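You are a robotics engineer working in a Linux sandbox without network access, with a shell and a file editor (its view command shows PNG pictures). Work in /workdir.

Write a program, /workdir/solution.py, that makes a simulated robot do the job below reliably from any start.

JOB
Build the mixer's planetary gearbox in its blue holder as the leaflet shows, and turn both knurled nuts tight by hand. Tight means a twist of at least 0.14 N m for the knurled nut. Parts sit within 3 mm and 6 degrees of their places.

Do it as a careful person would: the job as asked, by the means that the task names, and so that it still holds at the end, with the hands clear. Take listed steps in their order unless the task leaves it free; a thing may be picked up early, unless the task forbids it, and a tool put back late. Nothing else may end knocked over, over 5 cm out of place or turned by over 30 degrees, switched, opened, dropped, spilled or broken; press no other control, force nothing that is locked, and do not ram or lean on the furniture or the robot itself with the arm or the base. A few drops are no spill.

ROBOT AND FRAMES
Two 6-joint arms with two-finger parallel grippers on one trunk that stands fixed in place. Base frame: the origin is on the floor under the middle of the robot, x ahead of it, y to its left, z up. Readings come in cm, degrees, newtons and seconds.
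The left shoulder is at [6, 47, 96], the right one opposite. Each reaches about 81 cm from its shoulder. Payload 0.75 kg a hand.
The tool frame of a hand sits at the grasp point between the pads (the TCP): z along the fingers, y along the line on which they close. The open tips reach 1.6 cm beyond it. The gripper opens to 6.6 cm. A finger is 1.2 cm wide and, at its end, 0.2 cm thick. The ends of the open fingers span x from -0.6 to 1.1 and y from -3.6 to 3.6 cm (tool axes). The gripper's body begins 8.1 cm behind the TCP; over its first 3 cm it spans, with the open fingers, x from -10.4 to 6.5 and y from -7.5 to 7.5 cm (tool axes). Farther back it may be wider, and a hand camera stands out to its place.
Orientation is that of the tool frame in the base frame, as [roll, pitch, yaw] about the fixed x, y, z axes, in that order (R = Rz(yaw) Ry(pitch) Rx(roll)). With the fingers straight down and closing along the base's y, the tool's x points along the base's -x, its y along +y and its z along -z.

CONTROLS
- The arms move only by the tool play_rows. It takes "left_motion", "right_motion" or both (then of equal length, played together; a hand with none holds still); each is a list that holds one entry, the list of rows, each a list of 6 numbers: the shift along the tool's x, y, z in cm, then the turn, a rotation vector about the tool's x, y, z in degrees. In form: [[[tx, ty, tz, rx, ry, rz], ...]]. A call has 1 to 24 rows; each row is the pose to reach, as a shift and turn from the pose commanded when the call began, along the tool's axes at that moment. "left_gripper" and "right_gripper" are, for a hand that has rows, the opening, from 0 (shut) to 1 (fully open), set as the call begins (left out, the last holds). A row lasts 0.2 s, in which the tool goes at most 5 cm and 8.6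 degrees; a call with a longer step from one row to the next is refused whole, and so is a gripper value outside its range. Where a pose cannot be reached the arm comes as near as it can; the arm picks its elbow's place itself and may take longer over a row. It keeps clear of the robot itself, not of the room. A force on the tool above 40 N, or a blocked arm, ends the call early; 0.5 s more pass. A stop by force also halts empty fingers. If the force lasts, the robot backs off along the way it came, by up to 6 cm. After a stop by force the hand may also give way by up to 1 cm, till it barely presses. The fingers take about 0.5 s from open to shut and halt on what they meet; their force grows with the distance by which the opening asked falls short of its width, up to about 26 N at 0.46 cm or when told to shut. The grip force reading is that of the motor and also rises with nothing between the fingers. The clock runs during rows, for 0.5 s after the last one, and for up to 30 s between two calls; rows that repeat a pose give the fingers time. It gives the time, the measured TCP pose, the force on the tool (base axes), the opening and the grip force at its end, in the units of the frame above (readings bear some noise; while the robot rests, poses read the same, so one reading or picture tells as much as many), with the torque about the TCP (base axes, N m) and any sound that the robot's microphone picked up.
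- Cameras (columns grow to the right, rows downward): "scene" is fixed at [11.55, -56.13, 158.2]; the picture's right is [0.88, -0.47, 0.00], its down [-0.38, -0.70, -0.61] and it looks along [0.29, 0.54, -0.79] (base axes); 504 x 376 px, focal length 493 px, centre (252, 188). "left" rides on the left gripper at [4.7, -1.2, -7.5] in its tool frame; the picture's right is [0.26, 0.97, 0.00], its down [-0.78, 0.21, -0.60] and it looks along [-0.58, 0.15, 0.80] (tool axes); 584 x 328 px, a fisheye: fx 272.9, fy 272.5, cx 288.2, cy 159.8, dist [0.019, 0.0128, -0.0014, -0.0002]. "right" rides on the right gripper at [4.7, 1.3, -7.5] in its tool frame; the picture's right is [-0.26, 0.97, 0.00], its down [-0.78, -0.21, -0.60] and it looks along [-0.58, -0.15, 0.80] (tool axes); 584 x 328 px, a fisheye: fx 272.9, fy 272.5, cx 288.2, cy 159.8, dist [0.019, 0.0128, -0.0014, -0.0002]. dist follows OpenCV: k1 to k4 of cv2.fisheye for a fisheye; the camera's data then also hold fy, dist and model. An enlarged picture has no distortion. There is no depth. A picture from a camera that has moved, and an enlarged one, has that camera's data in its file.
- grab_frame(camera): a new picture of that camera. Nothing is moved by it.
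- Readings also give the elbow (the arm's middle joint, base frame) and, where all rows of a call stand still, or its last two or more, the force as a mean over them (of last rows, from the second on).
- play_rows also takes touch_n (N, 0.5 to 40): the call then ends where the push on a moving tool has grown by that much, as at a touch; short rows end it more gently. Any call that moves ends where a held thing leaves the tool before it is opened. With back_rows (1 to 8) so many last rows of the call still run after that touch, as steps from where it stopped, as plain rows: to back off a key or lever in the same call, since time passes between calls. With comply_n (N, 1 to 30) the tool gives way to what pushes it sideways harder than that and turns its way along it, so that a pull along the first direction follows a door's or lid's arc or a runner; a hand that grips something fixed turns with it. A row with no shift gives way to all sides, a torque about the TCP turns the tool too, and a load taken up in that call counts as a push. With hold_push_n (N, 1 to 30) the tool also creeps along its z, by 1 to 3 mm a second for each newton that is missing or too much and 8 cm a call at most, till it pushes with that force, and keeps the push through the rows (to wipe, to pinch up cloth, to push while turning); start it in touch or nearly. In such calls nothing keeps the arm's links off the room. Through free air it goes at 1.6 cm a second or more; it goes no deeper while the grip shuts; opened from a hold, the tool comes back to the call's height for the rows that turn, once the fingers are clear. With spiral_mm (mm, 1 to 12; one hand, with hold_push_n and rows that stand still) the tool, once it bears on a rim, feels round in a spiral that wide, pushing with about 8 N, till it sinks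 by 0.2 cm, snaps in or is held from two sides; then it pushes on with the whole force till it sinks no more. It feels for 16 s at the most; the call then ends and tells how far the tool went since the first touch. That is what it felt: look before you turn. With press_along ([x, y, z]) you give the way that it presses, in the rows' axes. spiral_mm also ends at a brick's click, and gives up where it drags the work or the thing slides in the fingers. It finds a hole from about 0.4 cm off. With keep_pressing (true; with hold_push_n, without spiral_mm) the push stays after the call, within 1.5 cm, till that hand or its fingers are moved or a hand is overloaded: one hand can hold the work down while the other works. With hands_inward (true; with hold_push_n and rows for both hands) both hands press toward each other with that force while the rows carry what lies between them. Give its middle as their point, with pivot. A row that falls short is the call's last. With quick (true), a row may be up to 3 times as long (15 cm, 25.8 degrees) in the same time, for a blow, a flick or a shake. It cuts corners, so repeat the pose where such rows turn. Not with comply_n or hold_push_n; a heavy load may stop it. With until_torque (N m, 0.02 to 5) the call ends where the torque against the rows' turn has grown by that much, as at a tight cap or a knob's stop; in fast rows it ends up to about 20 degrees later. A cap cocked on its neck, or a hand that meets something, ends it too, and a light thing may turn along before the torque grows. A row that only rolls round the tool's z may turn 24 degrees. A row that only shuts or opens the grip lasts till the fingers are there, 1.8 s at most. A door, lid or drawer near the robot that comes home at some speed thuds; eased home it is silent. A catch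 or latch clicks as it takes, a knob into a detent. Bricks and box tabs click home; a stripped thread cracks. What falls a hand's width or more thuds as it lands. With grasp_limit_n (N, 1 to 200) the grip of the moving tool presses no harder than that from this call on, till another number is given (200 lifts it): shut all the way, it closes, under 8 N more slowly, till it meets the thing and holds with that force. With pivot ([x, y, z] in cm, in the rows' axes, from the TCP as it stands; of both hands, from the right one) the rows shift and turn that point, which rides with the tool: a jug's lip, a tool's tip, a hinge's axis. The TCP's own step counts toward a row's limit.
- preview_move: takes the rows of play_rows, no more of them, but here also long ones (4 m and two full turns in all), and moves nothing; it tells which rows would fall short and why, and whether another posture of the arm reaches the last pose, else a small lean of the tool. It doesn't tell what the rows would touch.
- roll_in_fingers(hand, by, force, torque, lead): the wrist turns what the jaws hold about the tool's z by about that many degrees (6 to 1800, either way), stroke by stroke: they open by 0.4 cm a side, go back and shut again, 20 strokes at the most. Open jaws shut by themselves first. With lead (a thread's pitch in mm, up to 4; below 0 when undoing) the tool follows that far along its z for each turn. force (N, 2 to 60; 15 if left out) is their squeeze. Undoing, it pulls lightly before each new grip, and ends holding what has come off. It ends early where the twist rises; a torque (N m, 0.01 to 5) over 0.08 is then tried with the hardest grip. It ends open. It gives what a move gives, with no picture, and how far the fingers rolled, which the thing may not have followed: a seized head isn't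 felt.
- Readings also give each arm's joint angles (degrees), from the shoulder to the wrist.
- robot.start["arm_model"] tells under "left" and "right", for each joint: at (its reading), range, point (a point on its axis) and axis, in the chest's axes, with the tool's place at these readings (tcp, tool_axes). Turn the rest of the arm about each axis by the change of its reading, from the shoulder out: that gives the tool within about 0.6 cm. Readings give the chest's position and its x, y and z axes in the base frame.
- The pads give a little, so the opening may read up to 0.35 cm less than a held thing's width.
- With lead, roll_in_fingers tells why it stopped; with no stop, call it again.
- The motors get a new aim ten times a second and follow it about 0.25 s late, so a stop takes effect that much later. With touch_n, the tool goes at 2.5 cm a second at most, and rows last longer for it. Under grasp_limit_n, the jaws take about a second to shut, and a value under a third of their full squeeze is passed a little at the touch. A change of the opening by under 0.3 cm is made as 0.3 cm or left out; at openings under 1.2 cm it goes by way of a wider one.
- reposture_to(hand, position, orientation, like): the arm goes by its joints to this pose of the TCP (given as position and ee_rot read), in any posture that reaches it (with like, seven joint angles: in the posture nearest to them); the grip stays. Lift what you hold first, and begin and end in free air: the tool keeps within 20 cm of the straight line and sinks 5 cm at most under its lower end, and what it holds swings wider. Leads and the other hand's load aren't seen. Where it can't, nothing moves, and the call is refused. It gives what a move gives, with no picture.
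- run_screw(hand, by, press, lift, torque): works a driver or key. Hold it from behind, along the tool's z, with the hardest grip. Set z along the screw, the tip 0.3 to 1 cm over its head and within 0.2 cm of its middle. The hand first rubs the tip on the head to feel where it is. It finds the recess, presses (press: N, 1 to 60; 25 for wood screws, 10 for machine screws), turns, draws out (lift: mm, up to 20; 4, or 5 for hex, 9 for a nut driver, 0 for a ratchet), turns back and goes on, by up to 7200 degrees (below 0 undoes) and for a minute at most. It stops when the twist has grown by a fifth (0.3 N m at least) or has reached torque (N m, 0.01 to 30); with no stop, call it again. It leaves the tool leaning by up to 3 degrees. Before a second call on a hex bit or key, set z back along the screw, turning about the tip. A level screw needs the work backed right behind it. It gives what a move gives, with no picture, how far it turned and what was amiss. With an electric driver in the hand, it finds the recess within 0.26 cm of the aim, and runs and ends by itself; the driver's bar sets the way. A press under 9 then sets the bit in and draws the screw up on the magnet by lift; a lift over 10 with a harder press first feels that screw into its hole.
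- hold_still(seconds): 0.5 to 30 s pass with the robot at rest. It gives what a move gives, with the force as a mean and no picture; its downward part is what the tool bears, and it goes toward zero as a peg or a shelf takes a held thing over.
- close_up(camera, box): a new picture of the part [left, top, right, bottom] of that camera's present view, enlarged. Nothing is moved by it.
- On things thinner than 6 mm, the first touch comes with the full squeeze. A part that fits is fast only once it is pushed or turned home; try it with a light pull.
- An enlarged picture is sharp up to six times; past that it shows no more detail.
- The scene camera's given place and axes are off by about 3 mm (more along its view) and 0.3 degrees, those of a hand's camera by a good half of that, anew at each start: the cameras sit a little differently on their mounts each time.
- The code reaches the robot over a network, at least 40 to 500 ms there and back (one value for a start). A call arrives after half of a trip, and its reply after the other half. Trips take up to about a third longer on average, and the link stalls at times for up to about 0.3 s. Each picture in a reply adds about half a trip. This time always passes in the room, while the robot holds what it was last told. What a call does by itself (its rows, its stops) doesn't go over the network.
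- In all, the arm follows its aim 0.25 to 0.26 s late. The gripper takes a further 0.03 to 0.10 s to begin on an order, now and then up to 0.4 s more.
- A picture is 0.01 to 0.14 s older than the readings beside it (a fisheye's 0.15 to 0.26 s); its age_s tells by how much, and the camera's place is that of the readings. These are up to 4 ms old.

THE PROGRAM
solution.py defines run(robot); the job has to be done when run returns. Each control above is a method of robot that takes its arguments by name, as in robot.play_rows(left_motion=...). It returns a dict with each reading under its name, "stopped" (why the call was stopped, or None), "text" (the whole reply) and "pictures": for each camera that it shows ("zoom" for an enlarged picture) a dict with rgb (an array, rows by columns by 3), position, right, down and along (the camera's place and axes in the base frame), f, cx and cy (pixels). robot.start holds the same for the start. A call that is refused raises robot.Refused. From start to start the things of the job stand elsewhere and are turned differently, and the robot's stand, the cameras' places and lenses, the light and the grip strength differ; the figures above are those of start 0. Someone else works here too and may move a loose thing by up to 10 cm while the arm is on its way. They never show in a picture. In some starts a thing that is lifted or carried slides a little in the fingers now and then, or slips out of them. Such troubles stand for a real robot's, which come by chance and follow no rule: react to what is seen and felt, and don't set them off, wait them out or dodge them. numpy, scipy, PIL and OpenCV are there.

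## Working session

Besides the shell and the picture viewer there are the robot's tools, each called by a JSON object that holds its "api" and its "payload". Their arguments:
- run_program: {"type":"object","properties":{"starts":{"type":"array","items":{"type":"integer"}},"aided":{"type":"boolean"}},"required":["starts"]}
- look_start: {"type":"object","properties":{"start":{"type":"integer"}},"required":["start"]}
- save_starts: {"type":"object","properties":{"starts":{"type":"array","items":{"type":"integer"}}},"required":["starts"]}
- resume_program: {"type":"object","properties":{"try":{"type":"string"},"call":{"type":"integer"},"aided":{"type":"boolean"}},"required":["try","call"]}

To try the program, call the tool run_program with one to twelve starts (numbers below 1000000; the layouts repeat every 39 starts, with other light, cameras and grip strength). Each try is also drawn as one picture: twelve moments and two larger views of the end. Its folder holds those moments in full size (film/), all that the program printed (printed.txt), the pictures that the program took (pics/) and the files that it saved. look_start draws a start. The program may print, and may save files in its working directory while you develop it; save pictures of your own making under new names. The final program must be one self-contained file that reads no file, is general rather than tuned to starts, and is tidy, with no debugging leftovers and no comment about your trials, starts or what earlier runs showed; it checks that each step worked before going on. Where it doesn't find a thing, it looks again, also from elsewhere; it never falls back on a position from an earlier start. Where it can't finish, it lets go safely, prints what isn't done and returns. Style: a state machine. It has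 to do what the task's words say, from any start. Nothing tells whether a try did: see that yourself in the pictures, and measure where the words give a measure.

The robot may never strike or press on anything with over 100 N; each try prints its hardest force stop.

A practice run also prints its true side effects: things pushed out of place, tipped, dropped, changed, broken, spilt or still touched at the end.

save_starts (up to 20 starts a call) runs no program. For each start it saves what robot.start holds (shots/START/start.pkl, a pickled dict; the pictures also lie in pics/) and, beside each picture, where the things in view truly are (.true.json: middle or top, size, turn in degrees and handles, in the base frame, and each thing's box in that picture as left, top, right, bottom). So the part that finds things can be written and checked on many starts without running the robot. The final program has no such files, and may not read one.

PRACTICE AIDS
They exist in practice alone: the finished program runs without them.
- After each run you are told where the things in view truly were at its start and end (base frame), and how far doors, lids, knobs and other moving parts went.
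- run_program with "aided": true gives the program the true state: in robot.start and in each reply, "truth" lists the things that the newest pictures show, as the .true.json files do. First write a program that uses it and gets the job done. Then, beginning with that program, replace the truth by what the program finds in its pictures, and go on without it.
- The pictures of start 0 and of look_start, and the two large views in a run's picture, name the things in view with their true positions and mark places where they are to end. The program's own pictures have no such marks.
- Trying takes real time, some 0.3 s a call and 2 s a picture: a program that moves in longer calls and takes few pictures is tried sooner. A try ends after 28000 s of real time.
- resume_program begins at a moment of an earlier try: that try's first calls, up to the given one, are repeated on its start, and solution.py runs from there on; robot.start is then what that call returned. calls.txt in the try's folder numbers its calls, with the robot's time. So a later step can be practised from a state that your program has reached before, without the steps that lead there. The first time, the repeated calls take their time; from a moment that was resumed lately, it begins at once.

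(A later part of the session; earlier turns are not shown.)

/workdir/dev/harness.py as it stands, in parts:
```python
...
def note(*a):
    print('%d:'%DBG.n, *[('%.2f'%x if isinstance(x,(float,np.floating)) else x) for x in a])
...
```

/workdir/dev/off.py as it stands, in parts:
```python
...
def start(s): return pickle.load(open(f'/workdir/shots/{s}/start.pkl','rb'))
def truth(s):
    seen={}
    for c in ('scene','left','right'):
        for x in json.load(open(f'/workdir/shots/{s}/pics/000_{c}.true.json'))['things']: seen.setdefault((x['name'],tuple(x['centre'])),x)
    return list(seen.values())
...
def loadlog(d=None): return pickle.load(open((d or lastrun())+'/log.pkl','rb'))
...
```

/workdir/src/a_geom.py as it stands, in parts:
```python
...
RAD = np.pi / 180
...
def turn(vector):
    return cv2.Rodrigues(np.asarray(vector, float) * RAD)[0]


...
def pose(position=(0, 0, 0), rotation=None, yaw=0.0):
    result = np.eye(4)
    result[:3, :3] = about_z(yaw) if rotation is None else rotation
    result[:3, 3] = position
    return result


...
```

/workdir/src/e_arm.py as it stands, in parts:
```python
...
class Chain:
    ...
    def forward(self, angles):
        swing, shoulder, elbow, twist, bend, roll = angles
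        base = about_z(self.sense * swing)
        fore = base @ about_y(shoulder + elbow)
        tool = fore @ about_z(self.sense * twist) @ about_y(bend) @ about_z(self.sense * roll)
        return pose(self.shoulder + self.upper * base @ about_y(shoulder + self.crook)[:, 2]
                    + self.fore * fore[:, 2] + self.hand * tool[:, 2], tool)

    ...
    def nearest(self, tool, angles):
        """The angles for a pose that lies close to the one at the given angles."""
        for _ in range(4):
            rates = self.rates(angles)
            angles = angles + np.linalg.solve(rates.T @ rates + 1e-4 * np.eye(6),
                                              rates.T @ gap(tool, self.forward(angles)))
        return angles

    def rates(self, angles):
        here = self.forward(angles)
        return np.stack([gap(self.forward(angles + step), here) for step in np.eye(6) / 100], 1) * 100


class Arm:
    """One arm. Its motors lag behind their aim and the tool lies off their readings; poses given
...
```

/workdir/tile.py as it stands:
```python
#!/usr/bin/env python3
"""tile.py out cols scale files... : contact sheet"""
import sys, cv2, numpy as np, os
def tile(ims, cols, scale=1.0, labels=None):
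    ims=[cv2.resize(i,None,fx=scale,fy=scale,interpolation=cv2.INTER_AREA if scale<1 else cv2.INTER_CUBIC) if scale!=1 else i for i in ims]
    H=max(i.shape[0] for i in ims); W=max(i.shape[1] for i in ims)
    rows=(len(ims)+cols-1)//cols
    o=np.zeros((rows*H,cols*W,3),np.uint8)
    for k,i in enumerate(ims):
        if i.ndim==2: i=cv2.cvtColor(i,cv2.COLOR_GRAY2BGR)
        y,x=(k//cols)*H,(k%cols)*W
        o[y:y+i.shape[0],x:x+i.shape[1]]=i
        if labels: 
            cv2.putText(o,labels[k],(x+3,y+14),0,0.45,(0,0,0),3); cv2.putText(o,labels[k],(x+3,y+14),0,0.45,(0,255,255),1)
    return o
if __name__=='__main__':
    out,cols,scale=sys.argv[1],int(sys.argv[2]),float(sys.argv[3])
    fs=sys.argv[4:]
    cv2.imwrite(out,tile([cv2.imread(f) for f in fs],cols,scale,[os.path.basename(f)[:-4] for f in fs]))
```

```bash
cd /workdir; cat dev/off.py; cat sheet; ls runs; ls runs/012*; ls start0/pics shots/0 shots/0/pics; cat dev/t2.py
```

```text
import sys; sys.path.insert(0,'/workdir'); sys.path.insert(0,'/workdir/dev')
from base import *
from tile import tile
import json, glob
def ortho(c,z,x0,x1,y0,y1,res):
    xs=np.arange(x1,x0,-res); ys=np.arange(y1,y0,-res)
    P=np.stack(np.broadcast_arrays(xs[:,None],ys[None,:],np.full((1,1),z)),-1)
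    uv=project(c,P).astype(np.float32)-0.5
    return cv2.remap(c['rgb'],uv[...,0],uv[...,1],cv2.INTER_LINEAR)
def start(s): return pickle.load(open(f'/workdir/shots/{s}/start.pkl','rb'))
def truth(s):
    seen={}
    for c in ('scene','left','right'):
        for x in json.load(open(f'/workdir/shots/{s}/pics/000_{c}.true.json'))['things']: seen.setdefault((x['name'],tuple(x['centre'])),x)
    return list(seen.values())
def wr(n,im): cv2.imwrite('/workdir/v/'+n,im[...,::-1])
def lastrun(k=1): return sorted(glob.glob('/workdir/runs/*'),key=lambda d:int(d.split('/')[-1].split('_')[0]))[-k]
def loadlog(d=None): return pickle.load(open((d or lastrun())+'/log.pkl','rb'))
def planeview(c,O,U,V,u0,u1,v0,v1,res,grid=1.0,gamma=1.0):
    us=np.arange(u0,u1,res); vs=np.arange(v1,v0,-res)
    P=np.asarray(O)+us[None,:,None]*np.asarray(U)+vs[:,None,None]*np.asarray(V)
    uv=project(c,P).astype(np.float32)-0.5
    im=cv2.remap(c['rgb'],uv[...,0],uv[...,1],cv2.INTER_CUBIC)
    im=(255*(im/255.)**gamma).astype(np.uint8)
    if grid:
        o=im.copy()
        for u in np.arange(np.ceil(u0/grid),u1/grid)*grid:
            x=int(round((u-u0)/res)); cv2.line(o,(x,0),(x,len(vs)),(255,0,0) if abs(u)<1e-6 else (0,0,255),1); cv2.putText(im,'%g'%round(u,2),(x+1,12),0,.4,(255,255,0))
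        for v in np.arange(np.ceil(v0/grid),v1/grid)*grid:
            y=int(round((v1-v)/res)); cv2.line(o,(0,y),(len(us),y),(255,0,0) if abs(v)<1e-6 else (0,0,255),1); cv2.putText(im,'%g'%round(v,2),(0,y-1),0,.4,(255,255,0))
        im=cv2.addWeighted(im,.7,o,.3,0)
    return im
def pics(L): return {l['tag']:(list(l['r']['pictures'].values())[0],l['state']) for l in L if l['r']['pictures']}
def spose(st,h): return np.array(st[h+'_position']),rpy(st[h+'_ee_rot'])
#!/bin/sh
# sheet RUN cols scale n n n
d=$(ls -d /workdir/runs/$1_*); c=$2; s=$3; shift 3; f=""; for n in "$@"; do f="$f $d/dbg_$(printf %04d $n).jpg"; done
python3 /workdir/tile.py /workdir/v/a.png $c $s $f
002_start1
003_start0
004_start0
005_start1
006_start1
007_start1
008_start1
009_start1
010_start1
011_start1
012_start1
013_start1
014_start1
015_start1
015_start40
015_start79
calls.txt
dbg_0004.jpg
dbg_0006.jpg
dbg_0007.jpg
dbg_0009.jpg
dbg_0011.jpg
dbg_0013.jpg
dbg_0016.jpg
dbg_0018.jpg
dbg_0019.jpg
dbg_0023.jpg
dbg_0027.jpg
dbg_0028.jpg
dbg_0030.jpg
dbg_0032.jpg
dbg_0034.jpg
dbg_0037.jpg
dbg_0039.jpg
dbg_0040.jpg
dbg_0044.jpg
dbg_0046.jpg
dbg_0048.jpg
dbg_0050.jpg
dbg_0052.jpg
dbg_0054.jpg
dbg_0056.jpg
dbg_0060.jpg
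dbg_0063.jpg
dbg_0071.jpg
dbg_0073.jpg
dbg_0080.jpg
dbg_0086.jpg
dbg_0090.jpg
dbg_0094.jpg
film
film.png
log.pkl
pics
printed.txt
solution.py
shots/0:
pics
start.pkl

shots/0/pics:
000_left.json
000_left.png
000_left.true.json
000_right.json
000_right.png
000_right.true.json
000_scene.json
000_scene.png
000_scene.true.json

start0/pics:
000_left.json
000_left.png
000_right.json
000_right.png
000_scene.json
000_scene.png
def run(robot):
    robot=Proxy(robot); job=Job(robot); arm=job.arms[1]; C=arm.chain
    try:
        job.park(job.arms[0])
        q0=np.array([43.,36,55,10,76,30]); travel(arm,C.forward(q0)); out=heading(43.); side=heading(133.)
        def series(tag,n,step):
            R=[]
            for i in range(n):
                a=arm.angles; arm.send([nudge(np.array(step(i),float),arm.aim[:3,3])@arm.aim])
                R.append((C.nearest(arm.aim,arm.angles)-arm.angles)[[1,2,4]])
            print(tag); [print('  ',' '.join('%5.2f'%x for x in r)) for r in np.array(R).T]
        series('down .2',16,lambda i:[0,0,-.2,0,0,0])
        series('down .1 out .05',12,lambda i:[*(out*.05-UP*.1),0,0,0])
        series('down .2 side .1',10,lambda i:[*(side*.1-UP*.2),0,0,0])
        series('down .2 pitch .2',16,lambda i:[0,0,-.2,*(side*.2)])
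        series('up/down 3',12,lambda i:[0,0,3*(-1)**i,0,0,0])
        series('down .2 yaw .5',10,lambda i:[0,0,-.2,0,0,.5])
    except Exception: traceback.print_exc()
    finally: dump(job)
```

View /workdir/start0/pics/000_scene.png

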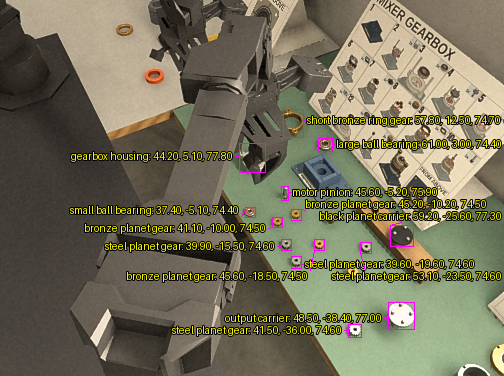

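```bash
cd /workdir; cat > /tmp/a.py <<'E'
exec(open('/workdir/dev/lib.py').read())
np.set_printoptions(precision=2,suppress=True,linewidth=200)
S=start(1)
class R: start=S
L=loadlog('/workdir/runs/012_start1')
arms={n:Arm(R,n) for n in('left','right')}
for l in L:
    if 'name' in l and l['name']=='play_rows' and l['n']>50:
        n='left' if 'left_motion' in l['args'] else 'right'
        a=arms[n]; q0=a.angles.copy(); a.note(l['r'])
        J=a.chain.rates(a.angles); 
        tau=(J[:3].T/RAD/100)@a.force+J[3:].T@a.torque
        last=(l['n'],a.angles-q0,tau,a.force)
    if 'follow' in l and l['follow']>50:
        print(last[0],'dq',last[1],'tau',last[2],'lead',l['lead'],'F',last[3])
E
python3 /tmp/a.py
```

```text
(no output)
```

```bash
cd /workdir; cat > /tmp/a.py <<'E'
exec(open('/workdir/dev/lib.py').read())
np.set_printoptions(precision=2,suppress=True,linewidth=200)
S=start(1)
class R: start=S
L=loadlog('/workdir/runs/013_start1')
arms={n:Arm(R,n) for n in('left','right')}
print([ (list(l.keys())[0],l[list(l.keys())[0]]) for l in L if 'follow' in l][-5:])
for l in L:
    if 'name' in l and l['name']=='play_rows':
        n='left' if 'left_motion' in l['args'] else 'right'
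        a=arms[n]; q0=a.angles.copy(); a.note(l['r'])
        J=a.chain.rates(a.angles); 
        tau=(J[:3].T/RAD/100)@a.force+J[3:].T@a.torque
        row=np.array(l['args'][n+'_motion'][0][-1]); a.aim=a.aim@pose(row[:3],turn(row[3:]))
        if l['r']['stopped']: a.aim=a.chain.forward(a.angles)
        if l['n']>40 and l['n']<95: print(l['n'],'dq',a.angles-q0,'tau',tau,'lead',a.chain.nearest(a.aim,a.angles)-a.angles)
E
python3 /tmp/a.py
```

```text
[('follow', 1), ('follow', 3)]
41 dq [ 0.01  0.01  0.03 -0.04 -0.03  0.05] tau [-0.41 -1.1  -0.96 -0.05 -0.18  0.06] lead [ 0.12  0.25 -0.19  0.68  0.11 -0.48]
42 dq [ 0.  0.  0. -0. -0.  0.] tau [-0.19  0.    1.21  0.03  0.65 -0.01] lead [ 0.11  0.28 -0.32  0.76  0.2  -0.57]
43 dq [-0.    0.02 -0.04  0.01  0.02 -0.02] tau [ 0.09 -0.33  0.6   0.02  0.34 -0.03] lead [ 0.12  0.22 -0.15  0.67  0.1  -0.46]
44 dq [0. 0. 0. 0. 0. 0.] tau [-0.1  -0.19  0.79 -0.01  0.43 -0.03] lead [ 0.11  0.26 -0.28  0.75  0.18 -0.56]
45 dq [ 0.01  0.01 -0.02 -0.    0.01  0.01] tau [-0.31 -0.11  0.91  0.02  0.51  0.01] lead [ 0.12  0.21 -0.13  0.67  0.09 -0.47]
46 dq [ 0.01  0.01 -0.02 -0.    0.01  0.01] tau [ 0.25  0.04  1.59  0.07  0.77 -0.05] lead [ 0.1   0.23 -0.24  0.75  0.16 -0.57]
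47 dq [-0.    0.02  0.01 -0.02 -0.03  0.02] tau [-0.41 -0.49  1.02  0.01  0.7   0.01] lead [ 0.11  0.18 -0.12  0.7   0.1  -0.51]
48 dq [ 0.02  0.05 -0.1   0.14  0.15 -0.12] tau [-0.44  0.38  2.03  0.02  0.93 -0.04] lead [ 0.04  0.27 -0.51  0.87  0.29 -0.76]
49 dq [ 0.02 -0.01 -0.05  0.03  0.06 -0.02] tau [-0.37 -0.73 -0.05 -0.    0.16  0.04] lead [ 0.07  0.14  0.04  0.53 -0.11 -0.37]
50 dq [-0.    0.   -0.01  0.14 -0.03 -0.38] tau [-0.21  0.67  2.29  0.08  0.99 -0.02] lead [ 0.03  0.27 -0.45  0.7   0.25 -0.36]
51 dq [-0.02  0.01 -0.08 -0.06  0.1   0.28] tau [-0.35 -0.49  0.02 -0.03  0.19  0.  ] lead [ 0.09  0.13  0.12  0.45 -0.18 -0.27]
52 dq [ 0.02  0.01  0.   -0.03 -0.01  0.05] tau [-0.07  0.21  1.75  0.02  0.78 -0.05] lead [ 0.03  0.25 -0.37  0.8   0.16 -0.68]
53 dq [ 0.   -0.02  0.05 -0.27 -0.09  0.34] tau [-0.43 -0.61 -0.4  -0.01  0.01  0.07] lead [ 0.07  0.14  0.07  0.75 -0.07 -0.65]
54 dq [ 0.    0.05 -0.1   0.16  0.14 -0.15] tau [ 0.09  0.27  1.21  0.04  0.51 -0.03] lead [ 0.02  0.23 -0.32  0.9   0.11 -0.87]
55 dq [ 0.03 -0.03  0.08 -0.18 -0.13  0.2 ] tau [-0.32 -0.5   0.08  0.05  0.2   0.08] lead [ 0.04  0.12  0.09  0.78 -0.09 -0.7 ]
56 dq [ 0.01  0.02 -0.02 -0.01 -0.    0.02] tau [ 0.2  -0.22  0.94  0.02  0.43 -0.04] lead [-0.01  0.24 -0.39  1.1   0.24 -1.09]
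57 dq [-0.02 -0.    0.    0.02 -0.01 -0.03] tau [-0.16 -0.69 -1.17 -0.01 -0.4   0.06] lead [ 0.05  0.1   0.11  0.77 -0.08 -0.68]
58 dq [ 0.01  0.01  0.    0.09  0.08 -0.07] tau [ 0.23 -0.17 -0.7  -0.03 -0.32 -0.01] lead [ 0.03  0.12 -0.02  0.76 -0.08 -0.7 ]
59 dq [ 0.   -0.    0.05 -0.04 -0.04  0.04] tau [-0.25 -0.45 -0.22 -0.08  0.05 -0.02] lead [ 0.04  0.09  0.06  0.71 -0.12 -0.65]
60 dq [ 0.   -0.01  0.03  0.09 -0.05 -0.16] tau [ 0.3   0.36  0.67  0.04  0.3  -0.03] lead [ 0.02  0.13 -0.1   0.7   0.02 -0.58]
61 dq [ 0.01  0.02 -0.02 -0.01 -0.    0.02] tau [ 0.32 -0.11  0.21 -0.01  0.1  -0.06] lead [ 0.03  0.07  0.04  0.64 -0.06 -0.51]
62 dq [ 0.01  0.03  0.02 -0.15 -0.02  0.07] tau [ 0.33 -0.15 -0.22 -0.01 -0.03 -0.02] lead [ 0.    0.08 -0.11  0.87  0.05 -0.67]
63 dq [-0.    0.01  0.   -0.01 -0.01  0.01] tau [ 0.42 -0.85 -0.31  0.06  0.04  0.02] lead [ 0.01  0.04  0.01  0.8  -0.02 -0.59]
64 dq [ 0.01  0.    0.02 -0.03 -0.02  0.04] tau [ 0.06 -0.7  -0.34  0.06  0.02  0.06] lead [-0.01  0.07 -0.13  0.91  0.08 -0.72]
65 dq [-0.    0.02  0.01 -0.02 -0.03  0.02] tau [-0.14 -0.93 -0.27 -0.01  0.09  0.02] lead [ 0.    0.01 -0.02  0.85  0.03 -0.66]
66 dq [-0.    0.01  0.   -0.01 -0.01  0.01] tau [-0.17 -0.67 -0.21 -0.01  0.06  0.02] lead [-0.01  0.04 -0.15  0.94  0.12 -0.76]
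67 dq [ 0.01  0.01 -0.02 -0.    0.01  0.01] tau [ 0.25 -0.91 -0.47 -0.03 -0.11 -0.03] lead [-0.   -0.01 -0.    0.86  0.03 -0.68]
68 dq [-0.    0.03 -0.12  0.42  0.23 -0.48] tau [-0.67 -0.85 -0.5  -0.09 -0.    0.04] lead [-0.   -0.04  0.12  0.45 -0.21 -0.19]
69 dq [0. 0. 0. 0. 0. 0.] tau [-0.15 -0.69 -0.4   0.02 -0.05  0.05] lead [-0.   -0.04  0.12  0.45 -0.21 -0.19]
70 dq [ 0. -0.  0. -0. -0.  0.] tau [-0.16  0.02  0.48  0.03  0.27  0.03] lead [-0.   -0.04  0.12  0.45 -0.21 -0.19]
71 dq [-0.01 -0.01  0.05 -0.12 -0.12  0.11] tau [ 0.51 -1.05 -0.82  0.08 -0.21  0.05] lead [ 0.01 -0.02  0.07  0.57 -0.08 -0.3 ]
72 dq [-0.    0.02 -0.03 -0.1   0.04  0.17] tau [-0.22 -0.58 -0.59  0.   -0.07  0.07] lead [ 0.01 -0.04  0.1   0.67 -0.12 -0.48]
73 dq [-0.04 -0.03  0.05  0.37 -0.1  -0.45] tau [-0.2  -0.6   0.15 -0.01  0.21  0.01] lead [ 0.05 -0.01  0.05  0.3  -0.02 -0.02]
74 dq [ 0.01  0.   -0.06 -0.21 -0.01  0.28] tau [ 0.36 -0.7  -0.61  0.06 -0.12  0.03] lead [ 0.04 -0.02  0.11  0.51 -0.01 -0.3 ]
75 dq [ 0.02  0.01  0.01 -0.15  0.01  0.24] tau [ 0.26 -0.16 -0.58  0.04 -0.26  0.02] lead [ 0.03 -0.02  0.1   0.66 -0.02 -0.54]
76 dq [ 0.02  0.01  0.   -0.03 -0.01  0.05] tau [0.1  0.08 0.72 0.12 0.35 0.06] lead [ 0.01 -0.04  0.1   0.7  -0.01 -0.58]
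77 dq [-0.03  0.01 -0.04  0.17  0.11 -0.18] tau [ 0.02 -0.58  0.03  0.03  0.17  0.02] lead [ 0.03 -0.05  0.14  0.53 -0.12 -0.4 ]
78 dq [-0.01  0.01  0.01  0.11 -0.05 -0.19] tau [ 0.09 -0.57 -0.64  0.02 -0.15  0.05] lead [ 0.04 -0.05  0.12  0.42 -0.08 -0.22]
79 dq [ 0.04  0.02 -0.01 -0.39  0.07  0.48] tau [-0.53 -1.12 -1.65 -0.16 -0.47  0.02] lead [-0.   -0.07  0.13  0.81 -0.15 -0.7 ]
80 dq [-0.04  0.01  0.03  0.24 -0.1  -0.25] tau [-0.12 -0.29  0.08  0.06  0.17  0.05] lead [ 0.04 -0.08  0.1   0.57 -0.06 -0.44]
81 dq [ 0.03  0.02  0.02 -0.16 -0.    0.09] tau [-0.02 -0.47 -0.45  0.07 -0.07  0.09] lead [ 0.01 -0.09  0.08  0.73 -0.05 -0.54]
82 dq [-0.02 -0.02  0.06  0.22 -0.09 -0.22] tau [-0.72 -0.46 -0.85 -0.11 -0.24  0.04] lead [ 0.04 -0.07  0.02  0.51  0.04 -0.32]
83 dq [ 0.03  0.01 -0.02 -0.25  0.06  0.25] tau [-0.29  0.18 -0.07  0.    0.02  0.04] lead [ 0.01 -0.08  0.04  0.75 -0.02 -0.56]
84 dq [-0.02  0.01 -0.07  0.18  0.13 -0.18] tau [-0.19  0.16  0.09  0.05  0.12  0.06] lead [ 0.03 -0.1   0.1   0.58 -0.16 -0.38]
85 dq [ 0.    0.01 -0.01  0.12 -0.02 -0.19] tau [-0.08  0.07  0.71  0.04  0.35  0.  ] lead [ 0.03 -0.1   0.12  0.46 -0.14 -0.19]
86 dq [-0.    0.01 -0.03 -0.09  0.05  0.16] tau [-0.16 -0.69 -1.1  -0.05 -0.3   0.02] lead [ 0.03 -0.11  0.15  0.55 -0.19 -0.35]
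87 dq [ 0.02  0.   -0.   -0.02  0.01  0.03] tau [-0.52 -0.03 -0.42 -0.01 -0.16  0.07] lead [ 0.01 -0.11  0.15  0.57 -0.19 -0.39]
88 dq [-0.03 -0.03  0.04  0.49  0.11 -0.65] tau [-0.12  0.21  0.88 -0.04  0.32 -0.06] lead [ 0.04 -0.08  0.11  0.08 -0.3   0.26]
89 dq [-0.02  0.03 -0.11 -0.19  0.13  0.65] tau [-0.6   0.58  1.23  0.08  0.52  0.08] lead [ 0.06 -0.11  0.22  0.27 -0.43 -0.39]
90 dq [ 0.02 -0.01  0.02  0.3  -0.07 -0.34] tau [ 0.36  0.67  0.23  0.01 -0.08 -0.05] lead [ 0.04 -0.1   0.2  -0.03 -0.36 -0.05]
91 dq [ 0.01  0.01 -0.02  0.25  0.17 -0.56] tau [-0.13  0.27  1.36 -0.02  0.56 -0.07] lead [ 0.03 -0.11  0.22 -0.28 -0.53  0.51]
92 dq [-0.   -0.01  0.03 -0.48 -0.37  0.61] tau [ 0.   -0.47 -0.78 -0.1  -0.19 -0.05] lead [ 0.03 -0.1   0.19  0.2  -0.16 -0.11]
93 dq [-0.02  0.01 -0.03  0.7   0.11 -0.67] tau [ 0.02  0.26 -0.07 -0.   -0.15 -0.  ] lead [ 0.05 -0.11  0.23 -0.51 -0.27  0.56]
94 dq [ 0.01 -0.01  0.04 -0.48 -0.04  0.54] tau [-0.02  0.11 -0.03  0.02 -0.01  0.02] lead [ 0.04 -0.1   0.19 -0.02 -0.23  0.02]
```

```bash
cd /workdir; cat runs/012_start1/printed.txt | cut -c1-220 | head -90
```

```text
4: [45.69 -4.37 74.  ]
16
6: holder left 0.84 [-0.51 -1.4   0.38 -0.34 -2.97 -1.84]
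7: fingers 0.80 [0.14 0.08 0.21]
9: holder left 0.81 [-0.07  0.18 -0.25  0.33  0.05  0.22]
11: holder left 0.85 [ 0.13 -0.07  0.04 -0.36 -0.66  0.04]
13: holder left 0.80 [-0.19  0.09  0.   -0.09  0.03 -0.04]
16: holder left 0.78 [ 0.14 -0.21  0.12 -0.07 -0.23  0.1 ]
18: holder left 0.83 [ 0.21 -0.13  0.06  0.21 -0.27  0.19]
19: fingers 0.80 [0.2  0.1  0.04]
23: holder left 0.81 [-0.05 -0.29  0.09 -0.12 -0.28  0.05]
23: [-1.17 -0.64  0.21  2.36  2.45  0.04] [44.76 -4.44 73.99] 0.43
27: holder right 0.82 [ 0.21 -1.68 -0.76 -0.29  3.82 -4.32]
28: fingers 0.72 [ 0.1   0.08 -0.37]
30: holder right 0.85 [ 0.03 -0.2  -0.24 -0.73  0.29 -0.37]
32: holder right 0.82 [0.01 0.16 0.05 0.02 0.64 0.29]
34: holder right 0.82 [ 0.04  0.02  0.08 -0.06  0.44  0.01]
37: holder right 0.68 [ 0.1   0.06 -0.05  0.06  0.1  -0.08]
39: holder right 0.81 [ 0.11  0.03  0.07  0.04 -0.06 -0.05]
40: fingers 0.77 [ 0.1   0.08 -0.37]
44: holder right 0.81 [ 0.12  0.05  0.14 -0.12 -0.04  0.1 ]
44: [ 1.55  0.43 -0.17 -2.38 -2.67 -2.12] [45.42 -3.94 74.  ] 1.01
46: fingers 0.79 [ 0.11  0.09 -0.4 ]
46: 3.99
48: fingers 0.62 [ 0.09  0.09 -0.34]
48: 1.99
50: fingers 0.69 [-0.    0.06 -0.1 ]
50: 1.01
52: fingers 0.74 [-0.12  0.02  0.19]
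52: 0.38
54: fingers 0.73 [-0.09  0.03 -0.03]
54: 0.00
56: fingers 0.76 [ 0.14  0.1  -0.48]
56: 6.54
housing right -10 270 270 0.25765625000000003
60: locate housing 0.76 [0.26 0.52 0.2  0.27 0.1  1.27]
63: locate housing 0.75 [-0.01 -0.02  0.1   0.14 -0.   -0.12]
67: at [-0.03 -0.05 -0.05 -0.3   0.48 -0.1 ]
69: opening 5.53
71: grip 0.68 [-0.01 -0.06 -0.01 -0.11 -0.26 -0.06] [0.   0.   0.01 0.08 0.06 0.07]
73: gearbox 0.77 57 [ 0.13  0.09 -0.08  0.12  0.09 -0.07]
73: grip 0.60 [-0.01 -0.02 -0.02 -0.09  0.01 -0.02] [0.   0.   0.01 0.04 0.07 0.11]
73: miss [ 0.09  0.04 -4.85  0.07 -0.05  0.12]
80: gearbox 0.66 108 [-0.08 -0.03  0.09  0.09  0.01 -0.01]
80: grip 0.72 [0.   0.03 0.04 0.32 0.14 0.03] [0.   0.   0.01 0.06 0.06 0.06]
80: miss [ 0.02 -0.16 -0.22 -0.19 -0.43 -0.11]
86: gearbox 0.64 108 [ 0.03  0.    0.03  0.11 -0.07  0.05]
86: grip 0.74 [ 0.   -0.01 -0.02 -0.11 -0.08  0.01] [0.   0.   0.01 0.06 0.06 0.06]
86: miss [ 0.11 -0.08  0.05  0.12 -0.06  0.1 ]
88: down 1.15 [-0.03 -0.05 -0.2  -0.22  0.21 -0.11] [10.   9.  -3.3]
89: down 0.90 [-0.21 -0.04 -0.35 -0.53  0.51  0.31] [-0.8 -0.1  0. ]
90: gearbox 0.78 85 [-0.01 -0.02 -0.04 -0.14  0.02  0.01]
94: gearbox 0.37 324 [ 0.05  0.05  0.04  0.07 -0.05 -0.04]
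94: refit housing 0.83 497 [-0.   -0.03  0.11 -0.05  0.18  1.21]
94: [45.42 -3.97 76.52]
   truth [45.1, -4.5, 80.2] [76.4, 83.9] yaw -89.0 tilt 0
Traceback (most recent call last):
  File "solution.py", line 1280, in run
    plan=plan_transfer(w,job.arms,thing,seat(),entry+3); print(thing.kind.name,plan.arm.name,plan.lean,plan.pick_yaw,plan.place_yaw,plan.cost)
                                                                               ^^^^^^^^
AttributeError: 'NoneType' object has no attribute 'arm'
real 119 s, cpu 6 s, calls 94
```

```bash
cd /workdir; for d in runs/015*; do tail -1 $d/printed.txt; stat -c '%y' $d/printed.txt $d/log.pkl $d/solution.py; done; head -5 runs/012_start1/calls.txt; python3 - <<'E'
import sys; sys.path.insert(0,'dev')
from off import *
for x in truth(1): print({k:v for k,v in x.items() if k!='box'})
E
```

```text
real 35 s, cpu 1 s, calls 78
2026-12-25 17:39:04.536369303 +0000
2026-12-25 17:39:04.536369303 +0000
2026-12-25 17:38:28.640881042 +0000
real 38 s, cpu 1 s, calls 78
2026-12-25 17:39:08.938868470 +0000
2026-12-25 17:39:08.938868470 +0000
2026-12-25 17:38:29.694493070 +0000
real 45 s, cpu 1 s, calls 78
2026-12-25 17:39:14.264696893 +0000
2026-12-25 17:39:14.264696893 +0000
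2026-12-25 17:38:28.506680050 +0000
1 4.2 s play_rows
2 7.8 s play_rows
3 7.8 s grab_frame
4 7.9 s close_up
5 12.8 s play_rows
{'name': 'gearbox housing', 'centre': [35.1, 2.9, 77.8], 'size': [8.1, 5.6, 7.5], 'yaw': -102.0, 'tilt': 0, 'foot_top_z': [74.0, 81.5]}
{'name': 'large ball bearing', 'centre': [44.6, 24.8, 74.4], 'size': [3.2, 3.2, 0.9], 'yaw': -134.0, 'tilt': 0, 'foot_top_z': [74.0, 74.9]}
{'name': 'output carrier', 'centre': [37.1, -40.6, 77.0], 'size': [4.3, 4.3, 6.0], 'yaw': 153.0, 'tilt': 0, 'foot_top_z': [74.0, 80.0]}
{'name': 'black planet carrier', 'centre': [48.2, -28.5, 77.3], 'size': [4.3, 4.3, 2.6], 'yaw': -90.0, 'tilt': 0, 'foot_top_z': [76.0, 78.6]}
{'name': 'motor pinion', 'centre': [51.2, -4.5, 75.9], 'size': [1.1, 1.1, 3.8], 'yaw': 167.0, 'tilt': 0, 'foot_top_z': [74.0, 77.8]}
{'name': 'steel planet gear', 'centre': [29.9, -7.4, 74.6], 'size': [1.7, 1.7, 1.2], 'yaw': -117.0, 'tilt': 0, 'foot_top_z': [74.0, 75.2]}
{'name': 'steel planet gear', 'centre': [36.7, -24.3, 74.6], 'size': [1.7, 1.7, 1.2], 'yaw': 77.0, 'tilt': 0, 'foot_top_z': [74.0, 75.2]}
{'name': 'steel planet gear', 'centre': [39.8, -32.7, 74.6], 'size': [1.7, 1.7, 1.2], 'yaw': -87.0, 'tilt': 0, 'foot_top_z': [74.0, 75.2]}
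{'name': 'steel planet gear', 'centre': [26.6, -16.4, 74.6], 'size': [1.7, 1.7, 1.2], 'yaw': -68.0, 'tilt': 0, 'foot_top_z': [74.0, 75.2]}
{'name': 'bronze planet gear', 'centre': [36.6, -7.6, 74.5], 'size': [1.7, 1.7, 0.9], 'yaw': 61.0, 'tilt': 0, 'foot_top_z': [74.0, 74.9]}
{'name': 'bronze planet gear', 'centre': [34.7, -11.9, 74.5], 'size': [1.7, 1.7, 0.9], 'yaw': -2.0, 'tilt': 0, 'foot_top_z': [74.0, 74.9]}
{'name': 'bronze planet gear', 'centre': [43.7, -13.8, 74.5], 'size': [1.7, 1.7, 0.9], 'yaw': 20.0, 'tilt': 0, 'foot_top_z': [74.0, 74.9]}
{'name': 'tall black ring gear', 'centre': [32.6, 23.1, 75.0], 'size': [8.1, 5.6, 2.0], 'yaw': -164.0, 'tilt': 0, 'foot_top_z': [74.0, 76.0]}
{'name': 'short bronze ring gear', 'centre': [40.2, 13.6, 74.7], 'size': [8.1, 5.6, 1.4], 'yaw': -173.0, 'tilt': 0, 'foot_top_z': [74.0, 75.4]}
{'name': 'gearbox end cover', 'centre': [53.7, 24.8, 74.8], 'size': [8.1, 5.6, 1.6], 'yaw': 125.0, 'tilt': 0, 'foot_top_z': [74.0, 75.6]}
{'name': 'small ball bearing', 'centre': [58.0, -35.4, 74.4], 'size': [2.2, 2.2, 0.7], 'yaw': 52.0, 'tilt': 0, 'foot_top_z': [74.0, 74.7]}
```

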